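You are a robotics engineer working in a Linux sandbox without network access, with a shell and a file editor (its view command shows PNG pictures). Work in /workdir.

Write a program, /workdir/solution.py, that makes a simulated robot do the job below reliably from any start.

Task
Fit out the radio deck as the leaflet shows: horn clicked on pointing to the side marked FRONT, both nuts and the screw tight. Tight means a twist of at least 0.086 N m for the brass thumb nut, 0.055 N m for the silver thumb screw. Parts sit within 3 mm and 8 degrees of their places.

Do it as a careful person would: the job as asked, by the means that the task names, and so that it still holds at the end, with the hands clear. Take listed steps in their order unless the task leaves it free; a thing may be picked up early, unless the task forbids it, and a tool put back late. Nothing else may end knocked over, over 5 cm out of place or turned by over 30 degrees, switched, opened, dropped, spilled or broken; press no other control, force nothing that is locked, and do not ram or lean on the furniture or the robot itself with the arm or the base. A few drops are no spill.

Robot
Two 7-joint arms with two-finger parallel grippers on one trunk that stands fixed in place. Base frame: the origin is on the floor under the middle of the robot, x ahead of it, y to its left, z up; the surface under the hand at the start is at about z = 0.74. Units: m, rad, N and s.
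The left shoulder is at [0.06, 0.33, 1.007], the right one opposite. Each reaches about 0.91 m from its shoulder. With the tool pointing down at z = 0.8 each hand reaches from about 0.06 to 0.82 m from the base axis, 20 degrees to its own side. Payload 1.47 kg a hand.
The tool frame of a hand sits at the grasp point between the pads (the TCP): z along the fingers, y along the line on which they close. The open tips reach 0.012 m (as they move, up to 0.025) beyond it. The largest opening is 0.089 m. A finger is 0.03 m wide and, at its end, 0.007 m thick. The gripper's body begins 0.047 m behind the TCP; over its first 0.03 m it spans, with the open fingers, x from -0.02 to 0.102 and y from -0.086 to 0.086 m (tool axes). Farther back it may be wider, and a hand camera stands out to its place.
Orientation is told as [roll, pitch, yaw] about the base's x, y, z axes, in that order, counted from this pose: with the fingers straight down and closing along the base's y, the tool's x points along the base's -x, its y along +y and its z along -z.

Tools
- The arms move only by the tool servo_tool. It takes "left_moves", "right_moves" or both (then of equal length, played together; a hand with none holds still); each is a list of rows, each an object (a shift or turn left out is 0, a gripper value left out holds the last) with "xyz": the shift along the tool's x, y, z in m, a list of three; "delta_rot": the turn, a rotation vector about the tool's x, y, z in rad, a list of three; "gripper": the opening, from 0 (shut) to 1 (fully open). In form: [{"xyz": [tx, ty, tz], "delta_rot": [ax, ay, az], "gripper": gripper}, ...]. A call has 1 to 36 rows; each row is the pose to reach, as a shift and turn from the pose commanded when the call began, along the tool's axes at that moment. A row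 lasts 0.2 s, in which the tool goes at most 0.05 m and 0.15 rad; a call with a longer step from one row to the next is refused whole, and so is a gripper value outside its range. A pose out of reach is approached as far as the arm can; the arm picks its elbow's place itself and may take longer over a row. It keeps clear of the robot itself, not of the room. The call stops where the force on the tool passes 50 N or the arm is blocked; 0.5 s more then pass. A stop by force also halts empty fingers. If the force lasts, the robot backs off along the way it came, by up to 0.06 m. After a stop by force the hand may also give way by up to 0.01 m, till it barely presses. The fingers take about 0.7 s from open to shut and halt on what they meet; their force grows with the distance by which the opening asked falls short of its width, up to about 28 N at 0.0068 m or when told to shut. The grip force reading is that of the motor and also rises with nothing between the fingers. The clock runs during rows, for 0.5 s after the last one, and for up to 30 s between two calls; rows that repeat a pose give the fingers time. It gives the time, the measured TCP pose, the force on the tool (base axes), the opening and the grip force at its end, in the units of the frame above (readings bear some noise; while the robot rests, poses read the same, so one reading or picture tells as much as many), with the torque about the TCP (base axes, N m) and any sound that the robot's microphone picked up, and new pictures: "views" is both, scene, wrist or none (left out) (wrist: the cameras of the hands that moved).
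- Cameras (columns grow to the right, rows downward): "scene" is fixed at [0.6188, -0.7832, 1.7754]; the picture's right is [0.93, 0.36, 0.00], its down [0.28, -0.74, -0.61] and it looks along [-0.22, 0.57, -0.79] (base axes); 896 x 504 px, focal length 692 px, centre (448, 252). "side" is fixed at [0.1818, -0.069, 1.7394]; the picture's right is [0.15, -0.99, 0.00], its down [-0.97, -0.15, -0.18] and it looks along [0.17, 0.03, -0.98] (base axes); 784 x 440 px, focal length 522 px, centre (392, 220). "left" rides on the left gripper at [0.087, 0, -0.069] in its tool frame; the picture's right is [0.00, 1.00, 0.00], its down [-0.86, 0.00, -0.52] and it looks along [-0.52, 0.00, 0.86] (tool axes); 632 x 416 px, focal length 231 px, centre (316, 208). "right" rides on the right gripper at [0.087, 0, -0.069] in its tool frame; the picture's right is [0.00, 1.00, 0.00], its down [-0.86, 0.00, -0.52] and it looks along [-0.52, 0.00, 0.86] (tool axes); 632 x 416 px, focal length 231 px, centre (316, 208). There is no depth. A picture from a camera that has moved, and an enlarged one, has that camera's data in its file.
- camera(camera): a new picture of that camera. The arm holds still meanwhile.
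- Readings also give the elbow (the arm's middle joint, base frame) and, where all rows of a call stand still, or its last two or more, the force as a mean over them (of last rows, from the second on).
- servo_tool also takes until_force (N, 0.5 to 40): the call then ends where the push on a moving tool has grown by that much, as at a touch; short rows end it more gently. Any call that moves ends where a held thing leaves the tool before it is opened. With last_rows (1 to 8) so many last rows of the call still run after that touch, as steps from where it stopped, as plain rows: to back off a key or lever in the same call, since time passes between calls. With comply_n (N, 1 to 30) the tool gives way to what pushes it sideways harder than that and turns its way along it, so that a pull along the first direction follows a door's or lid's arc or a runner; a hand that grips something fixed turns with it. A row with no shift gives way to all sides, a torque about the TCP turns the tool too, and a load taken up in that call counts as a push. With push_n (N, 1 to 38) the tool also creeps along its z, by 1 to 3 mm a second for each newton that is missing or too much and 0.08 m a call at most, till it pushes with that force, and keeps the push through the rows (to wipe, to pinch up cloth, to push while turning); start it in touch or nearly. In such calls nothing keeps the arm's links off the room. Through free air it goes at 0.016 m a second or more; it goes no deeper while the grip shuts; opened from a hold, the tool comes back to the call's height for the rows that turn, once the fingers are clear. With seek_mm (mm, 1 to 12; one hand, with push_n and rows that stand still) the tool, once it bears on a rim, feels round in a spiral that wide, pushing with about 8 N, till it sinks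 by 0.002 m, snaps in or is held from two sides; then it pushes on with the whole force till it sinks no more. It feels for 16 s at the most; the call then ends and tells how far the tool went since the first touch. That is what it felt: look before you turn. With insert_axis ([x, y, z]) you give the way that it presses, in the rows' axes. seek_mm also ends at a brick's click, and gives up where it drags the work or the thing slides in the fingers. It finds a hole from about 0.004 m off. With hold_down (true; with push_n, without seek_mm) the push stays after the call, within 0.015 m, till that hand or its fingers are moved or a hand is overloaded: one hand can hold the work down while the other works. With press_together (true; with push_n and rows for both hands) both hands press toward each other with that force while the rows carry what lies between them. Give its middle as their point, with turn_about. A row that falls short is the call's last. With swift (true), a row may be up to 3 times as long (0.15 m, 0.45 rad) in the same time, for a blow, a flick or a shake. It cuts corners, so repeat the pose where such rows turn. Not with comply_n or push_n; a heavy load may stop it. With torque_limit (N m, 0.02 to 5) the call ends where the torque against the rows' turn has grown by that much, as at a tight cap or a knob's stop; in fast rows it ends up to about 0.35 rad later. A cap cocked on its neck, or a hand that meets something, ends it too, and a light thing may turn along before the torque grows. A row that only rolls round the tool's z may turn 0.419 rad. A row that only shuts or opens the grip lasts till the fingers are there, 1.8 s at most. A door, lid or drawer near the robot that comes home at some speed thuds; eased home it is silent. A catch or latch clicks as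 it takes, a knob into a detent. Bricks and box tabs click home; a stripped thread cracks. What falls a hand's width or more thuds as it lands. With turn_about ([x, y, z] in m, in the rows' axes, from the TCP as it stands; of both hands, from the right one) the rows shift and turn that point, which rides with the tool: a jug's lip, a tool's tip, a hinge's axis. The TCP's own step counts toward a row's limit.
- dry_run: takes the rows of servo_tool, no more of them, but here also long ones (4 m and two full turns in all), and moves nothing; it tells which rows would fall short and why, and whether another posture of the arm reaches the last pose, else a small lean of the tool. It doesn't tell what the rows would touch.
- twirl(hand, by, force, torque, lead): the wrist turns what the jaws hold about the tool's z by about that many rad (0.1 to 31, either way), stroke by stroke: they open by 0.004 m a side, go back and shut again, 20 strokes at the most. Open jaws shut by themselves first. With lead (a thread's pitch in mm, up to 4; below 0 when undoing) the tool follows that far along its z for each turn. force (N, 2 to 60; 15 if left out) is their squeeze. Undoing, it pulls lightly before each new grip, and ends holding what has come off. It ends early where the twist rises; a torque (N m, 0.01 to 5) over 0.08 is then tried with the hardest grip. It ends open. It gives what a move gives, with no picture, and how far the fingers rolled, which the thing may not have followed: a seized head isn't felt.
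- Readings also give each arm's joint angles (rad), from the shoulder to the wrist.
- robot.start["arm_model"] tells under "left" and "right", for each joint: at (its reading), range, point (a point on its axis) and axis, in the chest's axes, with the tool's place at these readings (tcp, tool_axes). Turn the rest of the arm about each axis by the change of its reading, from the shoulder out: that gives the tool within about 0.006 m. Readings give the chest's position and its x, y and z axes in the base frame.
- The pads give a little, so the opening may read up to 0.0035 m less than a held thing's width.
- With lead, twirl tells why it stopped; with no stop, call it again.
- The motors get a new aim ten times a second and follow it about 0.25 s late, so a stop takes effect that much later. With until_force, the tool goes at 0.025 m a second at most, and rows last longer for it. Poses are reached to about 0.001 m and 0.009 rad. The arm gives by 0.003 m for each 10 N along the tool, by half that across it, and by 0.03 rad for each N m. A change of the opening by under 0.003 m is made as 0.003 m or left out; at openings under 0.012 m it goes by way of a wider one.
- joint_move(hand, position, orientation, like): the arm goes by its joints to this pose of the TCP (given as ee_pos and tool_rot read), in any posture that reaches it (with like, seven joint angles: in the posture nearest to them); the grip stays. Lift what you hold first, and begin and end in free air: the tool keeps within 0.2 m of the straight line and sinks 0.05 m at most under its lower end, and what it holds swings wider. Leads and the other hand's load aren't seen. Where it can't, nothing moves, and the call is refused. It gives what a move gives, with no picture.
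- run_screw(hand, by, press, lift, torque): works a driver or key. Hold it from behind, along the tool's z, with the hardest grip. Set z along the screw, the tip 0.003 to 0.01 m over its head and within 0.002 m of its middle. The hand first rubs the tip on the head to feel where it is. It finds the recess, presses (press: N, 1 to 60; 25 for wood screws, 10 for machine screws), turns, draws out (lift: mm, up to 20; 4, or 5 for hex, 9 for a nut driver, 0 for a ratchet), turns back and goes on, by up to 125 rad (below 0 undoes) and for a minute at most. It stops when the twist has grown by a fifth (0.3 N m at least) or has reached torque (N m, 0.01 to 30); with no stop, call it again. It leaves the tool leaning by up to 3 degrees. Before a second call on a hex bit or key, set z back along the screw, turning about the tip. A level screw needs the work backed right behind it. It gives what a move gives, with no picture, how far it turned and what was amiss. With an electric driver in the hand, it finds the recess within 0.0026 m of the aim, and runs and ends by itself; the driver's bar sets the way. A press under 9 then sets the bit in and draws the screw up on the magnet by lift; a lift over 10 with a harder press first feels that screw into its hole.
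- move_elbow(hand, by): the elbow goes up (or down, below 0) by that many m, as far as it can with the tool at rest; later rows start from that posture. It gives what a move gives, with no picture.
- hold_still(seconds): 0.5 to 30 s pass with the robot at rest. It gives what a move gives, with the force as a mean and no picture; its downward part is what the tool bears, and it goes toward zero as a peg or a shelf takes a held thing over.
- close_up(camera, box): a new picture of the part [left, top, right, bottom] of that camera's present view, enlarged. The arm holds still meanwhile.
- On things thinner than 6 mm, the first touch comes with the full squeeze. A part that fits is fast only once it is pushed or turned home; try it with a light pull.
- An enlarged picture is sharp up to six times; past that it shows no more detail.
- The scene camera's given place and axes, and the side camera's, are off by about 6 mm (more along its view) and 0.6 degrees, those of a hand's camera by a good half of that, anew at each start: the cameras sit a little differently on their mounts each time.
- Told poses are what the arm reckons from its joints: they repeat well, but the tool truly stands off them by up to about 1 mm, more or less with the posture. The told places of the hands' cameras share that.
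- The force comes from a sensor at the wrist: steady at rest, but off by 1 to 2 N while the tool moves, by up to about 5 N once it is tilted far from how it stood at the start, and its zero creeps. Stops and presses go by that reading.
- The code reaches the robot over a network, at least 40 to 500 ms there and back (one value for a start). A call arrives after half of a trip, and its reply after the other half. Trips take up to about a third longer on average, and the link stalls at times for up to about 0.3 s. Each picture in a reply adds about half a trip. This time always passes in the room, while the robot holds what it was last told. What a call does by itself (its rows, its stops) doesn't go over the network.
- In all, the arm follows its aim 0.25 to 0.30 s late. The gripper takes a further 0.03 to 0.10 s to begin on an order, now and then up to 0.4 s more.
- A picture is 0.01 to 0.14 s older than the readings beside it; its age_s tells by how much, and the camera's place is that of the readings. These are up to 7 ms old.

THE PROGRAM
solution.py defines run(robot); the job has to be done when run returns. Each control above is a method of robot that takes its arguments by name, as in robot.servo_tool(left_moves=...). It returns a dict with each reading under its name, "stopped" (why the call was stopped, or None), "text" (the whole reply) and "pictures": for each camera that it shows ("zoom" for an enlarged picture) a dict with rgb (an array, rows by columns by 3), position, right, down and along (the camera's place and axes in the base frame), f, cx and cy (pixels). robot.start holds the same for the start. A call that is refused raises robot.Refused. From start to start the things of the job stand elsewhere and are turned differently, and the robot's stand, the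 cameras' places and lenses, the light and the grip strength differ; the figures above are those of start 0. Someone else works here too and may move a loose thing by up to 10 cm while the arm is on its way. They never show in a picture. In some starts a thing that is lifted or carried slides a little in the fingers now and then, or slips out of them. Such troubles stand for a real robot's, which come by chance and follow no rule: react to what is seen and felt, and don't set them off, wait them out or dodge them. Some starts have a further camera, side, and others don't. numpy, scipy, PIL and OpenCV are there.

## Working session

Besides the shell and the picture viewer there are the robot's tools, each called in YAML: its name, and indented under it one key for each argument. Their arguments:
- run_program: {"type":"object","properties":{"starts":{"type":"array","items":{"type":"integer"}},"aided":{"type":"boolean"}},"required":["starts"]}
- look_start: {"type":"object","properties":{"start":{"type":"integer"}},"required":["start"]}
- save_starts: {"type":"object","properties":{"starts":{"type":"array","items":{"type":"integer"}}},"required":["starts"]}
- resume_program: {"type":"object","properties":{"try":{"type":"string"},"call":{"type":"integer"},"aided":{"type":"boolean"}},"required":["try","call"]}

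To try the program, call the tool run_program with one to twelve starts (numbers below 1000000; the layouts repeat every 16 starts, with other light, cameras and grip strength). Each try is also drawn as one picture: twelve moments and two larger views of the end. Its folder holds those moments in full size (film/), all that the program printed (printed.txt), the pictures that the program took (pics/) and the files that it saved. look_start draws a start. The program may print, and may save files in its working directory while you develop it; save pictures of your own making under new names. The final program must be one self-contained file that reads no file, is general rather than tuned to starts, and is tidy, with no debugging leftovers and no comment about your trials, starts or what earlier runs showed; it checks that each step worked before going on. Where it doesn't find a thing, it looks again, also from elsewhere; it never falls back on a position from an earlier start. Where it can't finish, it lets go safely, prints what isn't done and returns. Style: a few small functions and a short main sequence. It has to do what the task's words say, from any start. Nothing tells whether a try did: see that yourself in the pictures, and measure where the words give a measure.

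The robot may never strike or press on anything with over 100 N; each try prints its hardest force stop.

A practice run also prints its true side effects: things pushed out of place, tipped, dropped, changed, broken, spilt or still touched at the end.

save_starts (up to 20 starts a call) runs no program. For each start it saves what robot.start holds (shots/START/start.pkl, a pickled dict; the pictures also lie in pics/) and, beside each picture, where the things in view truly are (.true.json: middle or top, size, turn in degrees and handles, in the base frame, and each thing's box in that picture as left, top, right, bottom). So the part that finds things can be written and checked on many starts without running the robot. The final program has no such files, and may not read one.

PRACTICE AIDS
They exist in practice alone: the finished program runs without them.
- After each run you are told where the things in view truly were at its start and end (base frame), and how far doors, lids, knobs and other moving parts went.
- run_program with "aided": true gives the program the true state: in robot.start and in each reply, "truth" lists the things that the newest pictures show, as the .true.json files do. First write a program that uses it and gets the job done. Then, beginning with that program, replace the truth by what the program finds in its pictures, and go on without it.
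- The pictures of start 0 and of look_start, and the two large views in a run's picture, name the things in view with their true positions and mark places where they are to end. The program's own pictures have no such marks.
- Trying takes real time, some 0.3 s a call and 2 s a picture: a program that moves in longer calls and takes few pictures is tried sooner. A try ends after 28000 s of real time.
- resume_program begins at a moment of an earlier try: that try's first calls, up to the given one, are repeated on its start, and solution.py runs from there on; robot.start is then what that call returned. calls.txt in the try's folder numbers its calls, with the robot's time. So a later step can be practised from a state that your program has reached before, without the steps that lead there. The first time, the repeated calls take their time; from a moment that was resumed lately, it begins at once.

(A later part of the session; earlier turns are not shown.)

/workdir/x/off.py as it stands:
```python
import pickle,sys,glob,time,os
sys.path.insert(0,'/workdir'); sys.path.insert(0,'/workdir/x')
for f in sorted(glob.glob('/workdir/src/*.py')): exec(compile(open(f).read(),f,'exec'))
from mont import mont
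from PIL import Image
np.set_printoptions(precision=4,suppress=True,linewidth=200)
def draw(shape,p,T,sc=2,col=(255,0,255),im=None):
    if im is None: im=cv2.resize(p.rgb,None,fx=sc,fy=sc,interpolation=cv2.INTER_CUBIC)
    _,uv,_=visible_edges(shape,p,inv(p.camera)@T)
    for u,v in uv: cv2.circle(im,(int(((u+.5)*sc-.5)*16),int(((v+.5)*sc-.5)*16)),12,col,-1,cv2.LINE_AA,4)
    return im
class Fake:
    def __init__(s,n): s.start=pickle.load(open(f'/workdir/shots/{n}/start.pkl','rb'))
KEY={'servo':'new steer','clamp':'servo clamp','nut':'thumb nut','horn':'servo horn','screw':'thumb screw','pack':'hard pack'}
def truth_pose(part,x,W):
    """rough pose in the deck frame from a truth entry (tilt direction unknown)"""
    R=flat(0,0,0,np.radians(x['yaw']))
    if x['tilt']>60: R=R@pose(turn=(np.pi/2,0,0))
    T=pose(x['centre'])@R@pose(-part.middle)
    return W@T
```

run_program:
  starts: [38,39,40,41,42,43,44,45,46,47,48,49]
  aided: true

```text
start 38: the program ran to its end; ended at 1303 s after 739 calls; force stops 0; side effects: none; picture: runs/043_start38/film.png
truly, at the start (base frame, m): new steering servo middle [0.306, -0.201, 0.772], turned -167.0 degrees; blue servo clamp middle [0.455, 0.166, 0.76], turned -90.0 degrees; yellow hard pack middle [0.266, -0.045, 0.758], turned -112.0 degrees; brass thumb nut middle [0.258, 0.239, 0.744], turned 131.0 degrees; brass thumb nut middle [0.365, 0.165, 0.754], turned -90.0 degrees; red servo horn middle [0.442, 0.084, 0.754], turned 66.0 degrees; silver thumb screw middle [0.349, -0.259, 0.756], turned -91.0 degrees; radio deck middle [0.41, -0.05, 0.778], turned -90.0 degrees; green parts board middle [0.41, -0.05, 0.749], turned -90.0 degrees; radio deck leaflet middle [0.645, -0.14, 0.873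], turned -92.0 degrees; yellow tool chest middle [0.405, 0.365, 0.764], turned -90.0 degrees; white cool box lid middle [0.485, 0.38, 0.757], turned -90.0 degrees; beige tent roll middle [0.312, 0.37, 0.761], turned -90.0 degrees; red fire extinguisher middle [0.41, 0.435, 0.774], turned -90.0 degrees
truly, at the end (base frame, m): new steering servo middle [0.407, 0.0, 0.788], turned -90.0 degrees; blue servo clamp middle [0.407, -0.001, 0.797], turned -90.0 degrees; yellow hard pack middle [0.408, -0.092, 0.78], turned -89.0 degrees; brass thumb nut middle [0.407, 0.034, 0.804], turned 162.0 degrees; brass thumb nut middle [0.407, -0.036, 0.804], turned -118.0 degrees; red servo horn middle [0.396, 0.01, 0.81], turned -91.0 degrees; silver thumb screw middle [0.407, 0.01, 0.817], turned 80.0 degrees; red jerry can middle [0.325, 0.5, 0.774], turned -90.0 degrees; green jerry can middle [0.325, 0.448, 0.774], turned -90.0 degrees; white gas bottle middle [0.41, 0.498, 0.772], turned -90.0 degrees; red fire extinguisher middle [0.41, 0.435, 0.774], turned -90.0 degrees; beige tent roll middle [0.312, 0.37, 0.761], turned -90.0 degrees; yellow tool chest middle [0.405, 0.365, 0.764], turned -90.0 degrees; blue cool box middle [0.485, 0.48, 0.765], turned -90.0 degrees; roof rack middle [0.4, 0.671, 0.785], turned -90.0 degrees; white cool box lid middle [0.485, 0.38, 0.757], turned -90.0 degrees
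pack: it does not come loose | done 7 real 1901

start 39: the program ran to its end; ended at 1283 s after 678 calls; force stops 0; side effects: none; picture: runs/043_start39/film.png
truly, at the start (base frame, m): new steering servo middle [0.251, -0.126, 0.762], turned 131.0 degrees; blue servo clamp middle [0.455, 0.116, 0.76], turned -90.0 degrees; yellow hard pack middle [0.393, -0.395, 0.762], turned 150.0 degrees; brass thumb nut middle [0.365, 0.17, 0.754], turned -90.0 degrees; brass thumb nut middle [0.365, 0.115, 0.754], turned -90.0 degrees; red servo horn middle [0.461, 0.035, 0.754], turned -90.0 degrees; silver thumb screw middle [0.345, -0.245, 0.756], turned -169.0 degrees; radio deck middle [0.41, -0.1, 0.778], turned -90.0 degrees; green parts board middle [0.41, -0.1, 0.749], turned -90.0 degrees; radio deck leaflet middle [0.639, -0.103, 0.873], turned -91.0 degrees; yellow tool chest middle [0.405, 0.315, 0.764], turned -90.0 degrees
truly, at the end (base frame, m): new steering servo middle [0.408, -0.051, 0.788], turned -90.0 degrees; blue servo clamp middle [0.409, -0.051, 0.797], turned -90.0 degrees; yellow hard pack middle [0.409, -0.142, 0.78], turned -89.0 degrees; brass thumb nut middle [0.409, -0.087, 0.804], turned -134.0 degrees; brass thumb nut middle [0.408, -0.017, 0.804], turned -96.0 degrees; red servo horn middle [0.397, -0.042, 0.81], turned -88.0 degrees; silver thumb screw middle [0.408, -0.041, 0.817], turned -92.0 degrees; red jerry can middle [0.325, 0.45, 0.774], turned -90.0 degrees; green jerry can middle [0.325, 0.398, 0.774], turned -90.0 degrees; white gas bottle middle [0.41, 0.448, 0.772], turned -90.0 degrees; red fire extinguisher middle [0.41, 0.385, 0.774], turned -90.0 degrees; roof rack middle [0.4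, 0.621, 0.785], turned -90.0 degrees; beige parts board middle [0.4, 0.62, 0.749], turned -90.0 degrees; blue cool box middle [0.485, 0.43, 0.765], turned -90.0 degrees; beige tent roll middle [0.312, 0.32, 0.761], turned -90.0 degrees; yellow tool chest middle [0.405, 0.315, 0.764], turned -90.0 degrees
 | done 7 real 1829

start 40: the program ran to its end; ended at 1100 s after 663 calls; force stops 0; side effects: none; picture: runs/043_start40/film.png
truly, at the start (base frame, m): new steering servo middle [0.318, 0.041, 0.772], turned 149.0 degrees; blue servo clamp middle [0.455, 0.166, 0.76], turned -90.0 degrees; yellow hard pack middle [0.27, -0.204, 0.758], turned -122.0 degrees; brass thumb nut middle [0.371, 0.247, 0.754], turned -56.0 degrees; brass thumb nut middle [0.365, 0.165, 0.754], turned -90.0 degrees; red servo horn middle [0.461, 0.085, 0.754], turned -90.0 degrees; silver thumb screw middle [0.349, -0.097, 0.756], turned -66.0 degrees; yellow tool chest middle [0.405, 0.365, 0.764], turned -90.0 degrees; radio deck leaflet middle [0.646, -0.043, 0.873], turned -89.0 degrees; radio deck middle [0.41, -0.05, 0.778], turned -90.0 degrees; white cool box lid middle [0.485, 0.38, 0.757], turned -90.0 degrees; beige tent roll middle [0.312, 0.37, 0.761], turned -90.0 degrees; green parts board middle [0.41, -0.05, 0.749], turned -90.0 degrees; red fire extinguisher middle [0.41, 0.435, 0.774], turned -90.0 degrees; green jerry can middle [0.325, 0.448, 0.774], turned -90.0 degrees; blue cool box middle [0.485, 0.48, 0.765], turned -90.0 degrees
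truly, at the end (base frame, m): new steering servo middle [0.409, -0.001, 0.788], turned -90.0 degrees; blue servo clamp middle [0.41, -0.002, 0.797], turned -90.0 degrees; yellow hard pack middle [0.409, -0.091, 0.78], turned -89.0 degrees; brass thumb nut middle [0.409, 0.034, 0.804], turned -60.0 degrees; brass thumb nut middle [0.409, -0.036, 0.804], turned -149.0 degrees; red servo horn middle [0.398, 0.008, 0.81], turned -88.0 degrees; silver thumb screw middle [0.409, 0.009, 0.817], turned -58.0 degrees; red jerry can middle [0.325, 0.5, 0.774], turned -90.0 degrees; green jerry can middle [0.325, 0.448, 0.774], turned -90.0 degrees; white gas bottle middle [0.41, 0.498, 0.772], turned -90.0 degrees; red fire extinguisher middle [0.41, 0.435, 0.774], turned -90.0 degrees; beige tent roll middle [0.312, 0.37, 0.761], turned -90.0 degrees; yellow tool chest middle [0.405, 0.365, 0.764], turned -90.0 degrees; blue cool box middle [0.485, 0.48, 0.765], turned -90.0 degrees; roof rack middle [0.4, 0.671, 0.785], turned -90.0 degrees; white cool box lid middle [0.485, 0.38, 0.757], turned -90.0 degrees
 | done 7 real 1664

start 41: the program ran to its end; ended at 1116 s after 678 calls; force stops 0; side effects: none; picture: runs/043_start41/film.png
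truly, at the start (base frame, m): new steering servo middle [0.604, 0.06, 0.772], turned 170.0 degrees; blue servo clamp middle [0.755, 0.266, 0.76], turned -90.0 degrees; yellow hard pack middle [0.74, -0.201, 0.762], turned 136.0 degrees; brass thumb nut middle [0.665, 0.32, 0.754], turned -90.0 degrees; brass thumb nut middle [0.646, 0.244, 0.754], turned 169.0 degrees; red servo horn middle [0.761, 0.185, 0.754], turned -90.0 degrees; silver thumb screw middle [0.66, -0.09, 0.761], turned -90.0 degrees; radio deck middle [0.71, 0.05, 0.778], turned -90.0 degrees; green parts board middle [0.71, 0.05, 0.749], turned -90.0 degrees; red jerry can middle [0.625, 0.6, 0.774], turned -90.0 degrees; green jerry can middle [0.625, 0.548, 0.774], turned -90.0 degrees; beige tent roll middle [0.612, 0.47, 0.761], turned -90.0 degrees
truly, at the end (base frame, m): new steering servo middle [0.709, 0.099, 0.788], turned -90.0 degrees; blue servo clamp middle [0.709, 0.098, 0.797], turned -90.0 degrees; yellow hard pack middle [0.71, 0.008, 0.78], turned -90.0 degrees; brass thumb nut middle [0.709, 0.133, 0.804], turned -138.0 degrees; brass thumb nut middle [0.709, 0.063, 0.804], turned 155.0 degrees; red servo horn middle [0.698, 0.108, 0.81], turned -89.0 degrees; silver thumb screw middle [0.709, 0.109, 0.817], turned -56.0 degrees; beige tent roll middle [0.612, 0.47, 0.761], turned -90.0 degrees; green jerry can middle [0.625, 0.548, 0.774], turned -90.0 degrees; red jerry can middle [0.625, 0.6, 0.774], turned -90.0 degrees
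second nut: it does not come tight | done 7 real 1619

start 42: the program ran to its end; ended at 1320 s after 697 calls; force stops 0; side effects: none; picture: runs/043_start42/film.png
truly, at the start (base frame, m): new steering servo middle [0.355, 0.208, 0.762], turned -77.0 degrees; blue servo clamp middle [0.555, 0.166, 0.76], turned -90.0 degrees; yellow hard pack middle [0.575, -0.353, 0.762], turned 158.0 degrees; brass thumb nut middle [0.476, 0.203, 0.754], turned -147.0 degrees; brass thumb nut middle [0.463, 0.123, 0.754], turned 114.0 degrees; red servo horn middle [0.541, 0.089, 0.754], turned -18.0 degrees; silver thumb screw middle [0.477, -0.175, 0.756], turned -17.0 degrees; radio deck middle [0.51, -0.05, 0.778], turned -90.0 degrees; green parts board middle [0.51, -0.05, 0.749], turned -90.0 degrees; beige tent roll middle [0.412, 0.37, 0.761], turned -90.0 degrees; radio deck leaflet middle [0.745, -0.1, 0.873], turned -90.0 degrees; yellow tool chest middle [0.505, 0.365, 0.764], turned -90.0 degrees
truly, at the end (base frame, m): new steering servo middle [0.508, -0.001, 0.788], turned -89.0 degrees; blue servo clamp middle [0.509, -0.001, 0.797], turned -89.0 degrees; yellow hard pack middle [0.509, -0.091, 0.78], turned -89.0 degrees; brass thumb nut middle [0.509, -0.036, 0.804], turned 146.0 degrees; brass thumb nut middle [0.508, 0.034, 0.804], turned 118.0 degrees; red servo horn middle [0.497, 0.009, 0.81], turned -88.0 degrees; silver thumb screw middle [0.508, 0.009, 0.817], turned -100.0 degrees; red jerry can middle [0.425, 0.5, 0.774], turned -90.0 degrees; green jerry can middle [0.425, 0.448, 0.774], turned -90.0 degrees; beige tent roll middle [0.412, 0.37, 0.761], turned -90.0 degrees; white gas bottle middle [0.51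, 0.498, 0.772], turned -90.0 degrees; red fire extinguisher middle [0.51, 0.435, 0.774], turned -90.0 degrees; yellow tool chest middle [0.505, 0.365, 0.764], turned -90.0 degrees; roof rack middle [0.5, 0.671, 0.785], turned -90.0 degrees; blue cool box middle [0.585, 0.48, 0.765], turned -90.0 degrees; beige parts board middle [0.5, 0.67, 0.749], turned -90.0 degrees
 | done 7 real 1930

start 43: the program ran to its end; ended at 1131 s after 673 calls; force stops 0; side effects: none; picture: runs/043_start43/film.png
truly, at the start (base frame, m): new steering servo middle [0.335, -0.257, 0.768], turned -155.0 degrees; blue servo clamp middle [0.505, 0.116, 0.76], turned -90.0 degrees; yellow hard pack middle [0.425, -0.39, 0.762], turned -6.0 degrees; brass thumb nut middle [0.413, 0.179, 0.754], turned 14.0 degrees; brass thumb nut middle [0.433, 0.118, 0.754], turned -18.0 degrees; red servo horn middle [0.508, 0.052, 0.754], turned -81.0 degrees; silver thumb screw middle [0.42, -0.265, 0.756], turned -126.0 degrees; radio deck middle [0.46, -0.1, 0.778], turned -90.0 degrees; green parts board middle [0.46, -0.1, 0.749], turned -90.0 degrees; radio deck leaflet middle [0.686, -0.095, 0.873], turned -90.0 degrees
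truly, at the end (base frame, m): new steering servo middle [0.459, -0.051, 0.788], turned -90.0 degrees; blue servo clamp middle [0.459, -0.051, 0.797], turned -90.0 degrees; yellow hard pack middle [0.46, -0.141, 0.78], turned -90.0 degrees; brass thumb nut middle [0.459, -0.086, 0.804], turned -34.0 degrees; brass thumb nut middle [0.459, -0.016, 0.804], turned -13.0 degrees; red servo horn middle [0.448, -0.041, 0.81], turned -92.0 degrees; silver thumb screw middle [0.459, -0.041, 0.817], turned -78.0 degrees; red jerry can middle [0.375, 0.45, 0.774], turned -90.0 degrees; green jerry can middle [0.375, 0.398, 0.774], turned -90.0 degrees; white gas bottle middle [0.46, 0.448, 0.772], turned -90.0 degrees; roof rack middle [0.45, 0.621, 0.785], turned -90.0 degrees; red fire extinguisher middle [0.46, 0.385, 0.774], turned -90.0 degrees; beige tent roll middle [0.362, 0.32, 0.761], turned -90.0 degrees; beige parts board middle [0.45, 0.62, 0.749], turned -90.0 degrees; blue cool box middle [0.535, 0.43, 0.765], turned -90.0 degrees; yellow tool chest middle [0.455, 0.315, 0.764], turned -90.0 degrees
 | done 7 real 1650

start 44: the program ran to its end; ended at 1362 s after 689 calls; force stops 0; side effects: none; picture: runs/043_start44/film.png
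truly, at the start (base frame, m): new steering servo middle [0.48, 0.237, 0.772], turned -178.0 degrees; blue servo clamp middle [0.455, 0.166, 0.76], turned -90.0 degrees; yellow hard pack middle [0.321, -0.288, 0.762], turned 171.0 degrees; brass thumb nut middle [0.267, 0.241, 0.744], turned -77.0 degrees; brass thumb nut middle [0.365, 0.165, 0.754], turned -90.0 degrees; red servo horn middle [0.429, 0.082, 0.754], turned 162.0 degrees; silver thumb screw middle [0.386, -0.224, 0.756], turned 46.0 degrees; radio deck middle [0.41, -0.05, 0.778], turned -90.0 degrees; green parts board middle [0.41, -0.05, 0.749], turned -90.0 degrees; radio deck leaflet middle [0.641, -0.099, 0.873], turned -88.0 degrees; yellow tool chest middle [0.405, 0.365, 0.764], turned -90.0 degrees; beige tent roll middle [0.312, 0.37, 0.761], turned -90.0 degrees; white cool box lid middle [0.485, 0.38, 0.757], turned -90.0 degrees
truly, at the end (base frame, m): new steering servo middle [0.41, -0.002, 0.788], turned -90.0 degrees; blue servo clamp middle [0.41, -0.002, 0.797], turned -90.0 degrees; yellow hard pack middle [0.41, -0.092, 0.78], turned -90.0 degrees; brass thumb nut middle [0.409, 0.034, 0.804], turned -30.0 degrees; brass thumb nut middle [0.41, -0.036, 0.804], turned -118.0 degrees; red servo horn middle [0.399, 0.008, 0.81], turned -89.0 degrees; silver thumb screw middle [0.41, 0.008, 0.817], turned 171.0 degrees; red jerry can middle [0.325, 0.5, 0.774], turned -90.0 degrees; green jerry can middle [0.325, 0.448, 0.774], turned -90.0 degrees; white gas bottle middle [0.41, 0.498, 0.772], turned -90.0 degrees; red fire extinguisher middle [0.41, 0.435, 0.774], turned -90.0 degrees; beige tent roll middle [0.312, 0.37, 0.761], turned -90.0 degrees; yellow tool chest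 middle [0.405, 0.365, 0.764], turned -90.0 degrees; blue cool box middle [0.485, 0.48, 0.765], turned -90.0 degrees; roof rack middle [0.4, 0.671, 0.785], turned -90.0 degrees; white cool box lid middle [0.485, 0.38, 0.757], turned -90.0 degrees
 | done 7 real 1872

start 45: the program ran to its end; ended at 1149 s after 671 calls; force stops 0; side effects: none; picture: runs/043_start45/film.png
truly, at the start (base frame, m): new steering servo middle [0.302, 0.078, 0.762], turned 98.0 degrees; blue servo clamp middle [0.505, 0.116, 0.76], turned -90.0 degrees; yellow hard pack middle [0.432, -0.347, 0.762], turned -88.0 degrees; brass thumb nut middle [0.402, 0.17, 0.754], turned 1.0 degrees; brass thumb nut middle [0.407, 0.056, 0.754], turned -166.0 degrees; red servo horn middle [0.511, 0.035, 0.754], turned -90.0 degrees; silver thumb screw middle [0.389, -0.176, 0.756], turned 140.0 degrees; radio deck middle [0.46, -0.1, 0.778], turned -90.0 degrees; green parts board middle [0.46, -0.1, 0.749], turned -90.0 degrees; yellow tool chest middle [0.455, 0.315, 0.764], turned -90.0 degrees; beige tent roll middle [0.362, 0.32, 0.761], turned -90.0 degrees; radio deck leaflet middle [0.686, -0.121, 0.873], turned -89.0 degrees; white cool box lid middle [0.535, 0.33, 0.757], turned -90.0 degrees; red fire extinguisher middle [0.46, 0.385, 0.774], turned -90.0 degrees; green jerry can middle [0.375, 0.398, 0.774], turned -90.0 degrees
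truly, at the end (base frame, m): new steering servo middle [0.459, -0.051, 0.788], turned -90.0 degrees; blue servo clamp middle [0.459, -0.052, 0.797], turned -90.0 degrees; yellow hard pack middle [0.459, -0.142, 0.78], turned -90.0 degrees; brass thumb nut middle [0.459, -0.086, 0.804], turned -44.0 degrees; brass thumb nut middle [0.459, -0.016, 0.804], turned -179.0 degrees; red servo horn middle [0.448, -0.041, 0.81], turned -90.0 degrees; silver thumb screw middle [0.459, -0.041, 0.817], turned -98.0 degrees; red jerry can middle [0.375, 0.45, 0.774], turned -90.0 degrees; green jerry can middle [0.375, 0.398, 0.774], turned -90.0 degrees; white gas bottle middle [0.46, 0.448, 0.772], turned -90.0 degrees; red fire extinguisher middle [0.46, 0.385, 0.774], turned -90.0 degrees; roof rack middle [0.45, 0.621, 0.785], turned -90.0 degrees; beige tent roll middle [0.362, 0.32, 0.761], turned -90.0 degrees; beige parts board middle [0.45, 0.62, 0.749], turned -90.0 degrees; blue cool box middle [0.535, 0.43, 0.765], turned -90.0 degrees; yellow tool chest middle [0.455, 0.315, 0.764], turned -90.0 degrees
 | done 7 real 1649

start 46: the program ran to its end; ended at 2773 s after 1165 calls; force stops 0; side effects: none; picture: runs/043_start46/film.png
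truly, at the start (base frame, m): new steering servo middle [0.249, 0.182, 0.762], turned -173.0 degrees; blue servo clamp middle [0.455, 0.166, 0.76], turned -90.0 degrees; yellow hard pack middle [0.296, -0.106, 0.762], turned 83.0 degrees; brass thumb nut middle [0.377, 0.227, 0.754], turned -63.0 degrees; brass thumb nut middle [0.376, 0.1, 0.754], turned 164.0 degrees; red servo horn middle [0.445, 0.084, 0.754], turned 154.0 degrees; silver thumb screw middle [0.36, -0.211, 0.756], turned 121.0 degrees; radio deck middle [0.41, -0.05, 0.778], turned -90.0 degrees; radio deck leaflet middle [0.643, -0.096, 0.873], turned -88.0 degrees; green parts board middle [0.41, -0.05, 0.749], turned -90.0 degrees; yellow tool chest middle [0.405, 0.365, 0.764], turned -90.0 degrees; white cool box lid middle [0.485, 0.38, 0.757], turned -90.0 degrees; beige tent roll middle [0.312, 0.37, 0.761], turned -90.0 degrees; red fire extinguisher middle [0.41, 0.435, 0.774], turned -90.0 degrees; green jerry can middle [0.325, 0.448, 0.774], turned -90.0 degrees; blue cool box middle [0.485, 0.48, 0.765], turned -90.0 degrees
truly, at the end (base frame, m): new steering servo middle [0.408, -0.002, 0.788], turned -89.0 degrees; blue servo clamp middle [0.409, -0.002, 0.797], turned -90.0 degrees; yellow hard pack middle [0.361, -0.097, 0.776], turned -90.0 degrees; brass thumb nut middle [0.409, -0.036, 0.804], turned -91.0 degrees; brass thumb nut middle [0.408, 0.034, 0.804], turned 153.0 degrees; red servo horn middle [0.397, 0.008, 0.81], turned -90.0 degrees; silver thumb screw middle [0.408, 0.008, 0.817], turned 66.0 degrees; red jerry can middle [0.325, 0.5, 0.774], turned -90.0 degrees; green jerry can middle [0.325, 0.448, 0.774], turned -90.0 degrees; white gas bottle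 middle [0.41, 0.498, 0.772], turned -90.0 degrees; red fire extinguisher middle [0.41, 0.435, 0.774], turned -90.0 degrees; beige tent roll middle [0.312, 0.37, 0.761], turned -90.0 degrees; yellow tool chest middle [0.405, 0.365, 0.764], turned -90.0 degrees; blue cool box middle [0.485, 0.48, 0.765], turned -90.0 degrees; roof rack middle [0.4, 0.671, 0.785], turned -90.0 degrees; white cool box lid middle [0.485, 0.38, 0.757], turned -90.0 degrees
pack: it slipped in the fingers; pack: no hand gets at it; pack: it is nowhere to be seen; pack: it is nowhere to be seen; pack: it is nowhere to be seen; pack: it is nowhere to be seen; pack: it is nowhere to be seen; pack: it is nowhere to be seen; pack: it is nowhere to be seen; pack: it is nowhere to be seen; Stopped: the pack could not be fitted. Not done: pack. | done 6 real 4039

start 47: the program ran to its end; ended at 1322 s after 664 calls; force stops 0; side effects: none; picture: runs/043_start47/film.png
truly, at the start (base frame, m): new steering servo middle [0.349, -0.184, 0.762], turned -126.0 degrees; blue servo clamp middle [0.555, 0.166, 0.76], turned -90.0 degrees; yellow hard pack middle [0.563, -0.276, 0.762], turned -69.0 degrees; brass thumb nut middle [0.459, 0.235, 0.754], turned -100.0 degrees; brass thumb nut middle [0.465, 0.165, 0.754], turned -90.0 degrees; red servo horn middle [0.53, 0.088, 0.754], turned -124.0 degrees; silver thumb screw middle [0.447, -0.13, 0.756], turned -10.0 degrees; radio deck middle [0.51, -0.05, 0.778], turned -90.0 degrees; green parts board middle [0.51, -0.05, 0.749], turned -90.0 degrees; radio deck leaflet middle [0.737, -0.064, 0.873], turned -90.0 degrees
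truly, at the end (base frame, m): new steering servo middle [0.51, -0.001, 0.788], turned -90.0 degrees; blue servo clamp middle [0.51, -0.001, 0.797], turned -90.0 degrees; yellow hard pack middle [0.509, -0.091, 0.78], turned -90.0 degrees; brass thumb nut middle [0.51, -0.036, 0.804], turned -157.0 degrees; brass thumb nut middle [0.509, 0.034, 0.804], turned -117.0 degrees; red servo horn middle [0.499, 0.009, 0.81], turned -91.0 degrees; silver thumb screw middle [0.51, 0.009, 0.817], turned -77.0 degrees; red jerry can middle [0.425, 0.5, 0.774], turned -90.0 degrees; green jerry can middle [0.425, 0.448, 0.774], turned -90.0 degrees; beige tent roll middle [0.412, 0.37, 0.761], turned -90.0 degrees; white gas bottle middle [0.51, 0.498, 0.772], turned -90.0 degrees; red fire extinguisher middle [0.51, 0.435, 0.774], turned -90.0 degrees; yellow tool chest middle [0.505, 0.365, 0.764], turned -90.0 degrees; roof rack middle [0.5, 0.671, 0.785], turned -90.0 degrees; blue cool box middle [0.585, 0.48, 0.765], turned -90.0 degrees; beige parts board middle [0.5, 0.67, 0.749], turned -90.0 degrees
 | done 7 real 1732

start 48: the program ran to its end; ended at 1568 s after 856 calls; force stops 0; side effects: none; picture: runs/043_start48/film.png
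truly, at the start (base frame, m): new steering servo middle [0.325, -0.147, 0.766], turned -177.0 degrees; blue servo clamp middle [0.505, 0.166, 0.76], turned -90.0 degrees; yellow hard pack middle [0.55, -0.174, 0.762], turned 82.0 degrees; brass thumb nut middle [0.415, 0.22, 0.754], turned -90.0 degrees; brass thumb nut middle [0.414, 0.149, 0.754], turned 91.0 degrees; red servo horn middle [0.511, 0.085, 0.754], turned -90.0 degrees; silver thumb screw middle [0.398, -0.248, 0.756], turned 48.0 degrees; radio deck middle [0.46, -0.05, 0.778], turned -90.0 degrees; green parts board middle [0.46, -0.05, 0.749], turned -90.0 degrees; radio deck leaflet middle [0.697, -0.101, 0.873], turned -90.0 degrees; yellow tool chest middle [0.455, 0.365, 0.764], turned -90.0 degrees; beige tent roll middle [0.362, 0.37, 0.761], turned -90.0 degrees; white cool box lid middle [0.535, 0.38, 0.757], turned -90.0 degrees; red fire extinguisher middle [0.46, 0.435, 0.774], turned -90.0 degrees; green jerry can middle [0.375, 0.448, 0.774], turned -90.0 degrees
truly, at the end (base frame, m): new steering servo middle [0.461, -0.001, 0.788], turned -90.0 degrees; blue servo clamp middle [0.461, -0.001, 0.797], turned -90.0 degrees; yellow hard pack middle [0.46, -0.091, 0.78], turned -90.0 degrees; brass thumb nut middle [0.46, -0.036, 0.804], turned -46.0 degrees; brass thumb nut middle [0.46, 0.034, 0.804], turned 83.0 degrees; red servo horn middle [0.45, 0.008, 0.81], turned -86.0 degrees; silver thumb screw middle [0.461, 0.009, 0.817], turned -51.0 degrees; red jerry can middle [0.375, 0.5, 0.774], turned -90.0 degrees; green jerry can middle [0.375, 0.448, 0.774], turned -90.0 degrees; white gas bottle middle [0.46, 0.498, 0.772], turned -90.0 degrees; red fire extinguisher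 middle [0.46, 0.435, 0.774], turned -90.0 degrees; beige tent roll middle [0.362, 0.37, 0.761], turned -90.0 degrees; yellow tool chest middle [0.455, 0.365, 0.764], turned -90.0 degrees; roof rack middle [0.45, 0.671, 0.785], turned -90.0 degrees; blue cool box middle [0.535, 0.48, 0.765], turned -90.0 degrees; beige parts board middle [0.45, 0.67, 0.749], turned -90.0 degrees
servo: it slipped in the fingers; first nut: it does not go in | done 7 real 2333

start 49: the program ran to its end; ended at 1258 s after 744 calls; force stops 0; side effects: none; picture: runs/043_start49/film.png
truly, at the start (base frame, m): new steering servo middle [0.369, 0.139, 0.762], turned 7.0 degrees; blue servo clamp middle [0.555, 0.116, 0.76], turned -90.0 degrees; yellow hard pack middle [0.542, -0.397, 0.762], turned 30.0 degrees; brass thumb nut middle [0.436, 0.222, 0.744], turned -149.0 degrees; brass thumb nut middle [0.465, 0.115, 0.754], turned -90.0 degrees; red servo horn middle [0.538, 0.038, 0.754], turned 135.0 degrees; silver thumb screw middle [0.46, -0.24, 0.761], turned -90.0 degrees; radio deck middle [0.51, -0.1, 0.778], turned -90.0 degrees; green parts board middle [0.51, -0.1, 0.749], turned -90.0 degrees; yellow tool chest middle [0.505, 0.315, 0.764], turned -90.0 degrees; beige tent roll middle [0.412, 0.32, 0.761], turned -90.0 degrees; white cool box lid middle [0.585, 0.33, 0.757], turned -90.0 degrees; radio deck leaflet middle [0.743, -0.083, 0.873], turned -88.0 degrees; red fire extinguisher middle [0.51, 0.385, 0.774], turned -90.0 degrees; green jerry can middle [0.425, 0.398, 0.774], turned -90.0 degrees; red jerry can middle [0.425, 0.45, 0.774], turned -90.0 degrees
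truly, at the end (base frame, m): new steering servo middle [0.509, -0.052, 0.788], turned -90.0 degrees; blue servo clamp middle [0.509, -0.052, 0.797], turned -90.0 degrees; yellow hard pack middle [0.51, -0.142, 0.78], turned -90.0 degrees; brass thumb nut middle [0.509, -0.017, 0.804], turned 115.0 degrees; brass thumb nut middle [0.509, -0.087, 0.804], turned -125.0 degrees; red servo horn middle [0.498, -0.042, 0.81], turned -90.0 degrees; silver thumb screw middle [0.509, -0.042, 0.817], turned -124.0 degrees; red jerry can middle [0.425, 0.45, 0.774], turned -90.0 degrees; green jerry can middle [0.425, 0.398, 0.774], turned -90.0 degrees; white gas bottle middle [0.51, 0.448, 0.772], turned -90.0 degrees; roof rack middle [0.5, 0.621, 0.785], turned -90.0 degrees; beige tent roll middle [0.412, 0.32, 0.761], turned -90.0 degrees; red fire extinguisher middle [0.51, 0.385, 0.774], turned -90.0 degrees; beige parts board middle [0.5, 0.62, 0.749], turned -90.0 degrees; yellow tool chest middle [0.505, 0.315, 0.764], turned -90.0 degrees; blue cool box middle [0.585, 0.43, 0.765], turned -90.0 degrees
screw: it does not sit in its seat | done 7 real 1878
```

```bash
cd /workdir; sed -n '/SNAP to_pack/,$p' runs/043_start46/full.txt | cut -c1-230 | head -50; python x/m.py 043_start46:list:600:760 x
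```

```text
SNAP to_pack call 641
take left lean18 spot[0. 7.] [649] pack est [  53.61 -115.08   -1.85] r[  0.9 -27.6 172.4] | true-est [ 0.   0.9 -0.7] yaw 175 tilt 18 #134
    until_force [651] t 1049.1 tool [  53.8 -126.4   32. ] F [ 0.  -0.2  0. ] T [ 0.03 -0.03  0.01] w 0.0572 
    until_force [653] t 1052.0 part [  52.7 -115.2   22.4] F [-0.2 -0.3 -2. ] T [ 0.04 -0.06  0.02] w 0.0468 
pack: it slipped in the fingers
   [657 t1059.6] servo_tool stopped=stopped in row 1 (left hand): the held thing left the tool; the commanded pose is now the measured one
    until_force [658] t 1060.6 part [ 50.5 -19.8  64.3] F [-0.1 -0.2  0.1] T [ 0.03 -0.04  0.  ] w 0.0 
    until_force [659] t 1065.6 part [ 50.1 -20.1 172.8] F [-0.2 -0.2  0. ] T [ 0.03 -0.06  0.  ] w 0.0 
    until_force [666] t 1091.1 part [190.6  25.8  -4.2] F [-0.1 -0.2 -0.1] T [ 0.04 -0.04 -0.01] w 0.0 
found [686] pack est [ 46.27 -51.74  35.38] r[-84.1  -0.2  -0.3] | true-est [-11.8 -14.1 -11. ] yaw -0 tilt 40 #139
found [728] pack est [ 46.18 -51.4   35.35] r[-84.   -0.2  -0.3] | true-est [-11.7 -14.5 -11. ] yaw -0 tilt 40 #150
found [742] pack est [ 34.61 -47.81  10.51] r[10.  -0.4 -0.3] | true-est [-0.  -3.6  2.9] yaw -0 tilt 40 #154
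found [760] pack est [ 34.76 -46.76  11.82] r[14.2 -0.2 -0.2] | true-est [-0.2 -3.7  1.8] yaw -0 tilt 40 #157
found [796] pack est [ 34.95 -46.26  15.05] r[39.5  0.6 -0.2] | true-est [-0.5  0.6  1. ] yaw -0 tilt 40 #166
    until_force [805] t 1581.0 tool [-19.1 -87.3  26.4] F [-0.2 -0.1  0.3] T [ 0.03 -0.05  0.02] w 0.0245 
   [807 t1583.8] servo_tool stopped=stopped in row 4 (left hand): the held thing left the tool; the commanded pose is now the measured one
    until_force [807] t 1583.8 tool [-19.3 -95.2  27.2] F [-0.4 -0.2  0.4] T [ 0.05 -0.1   0.02] w 0.0 stopped in row 4 (left hand): the held thing left the tool
pack: no hand gets at it
    until_force [816] t 1624.2 tool [-12.3 -79.9  27.3] F [-0.5  0.   0.2] T [ 0.01 -0.09  0.03] w 0.0248 
   [818 t1626.8] servo_tool stopped=stopped in row 3 (left hand): the held thing left the tool; the commanded pose is now the measured one
    until_force [818] t 1626.8 tool [-13.2 -88.5  27.4] F [-0.5 -0.2  0.1] T [ 0.04 -0.09  0.01] w 0.0 stopped in row 3 (left hand): the held thing left the tool
found [880] pack est None #181
pack: it is nowhere to be seen
found [920] pack est None #193
pack: it is nowhere to be seen
found [959] pack est None #205
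pack: it is nowhere to be seen
found [999] pack est None #217
pack: it is nowhere to be seen
found [1040] pack est None #229
pack: it is nowhere to be seen
found [1081] pack est None #241
pack: it is nowhere to be seen
found [1120] pack est None #253
pack: it is nowhere to be seen
found [1159] pack est None #265
pack: it is nowhere to be seen
Stopped: the pack could not be fitted. Not done: pack.
131:see_deck@640 132:measure@641 133:recognise@645 134:recognise@649 135:see_held@654 136:see_held@664 137:recognise@680 138:search@685 139:recognise@686 140:recognise@690 141:search@695 142:recognise@696 143:search@705 144:recognise@706 145:search@710 146:recognise@711 147:search@722 148:recognise@723 149:search@727 150:recognise@728 151:recognise@732 152:recognise@736 153:search@741 154:recognise@742 155:recognise@751 156:search@759 157:recognise@760 
```

```bash
cd /workdir; python x/m.py 043_start46:134:135:136:137:138:139:154:157:166 x 3 530
```

```text
(no output)
```

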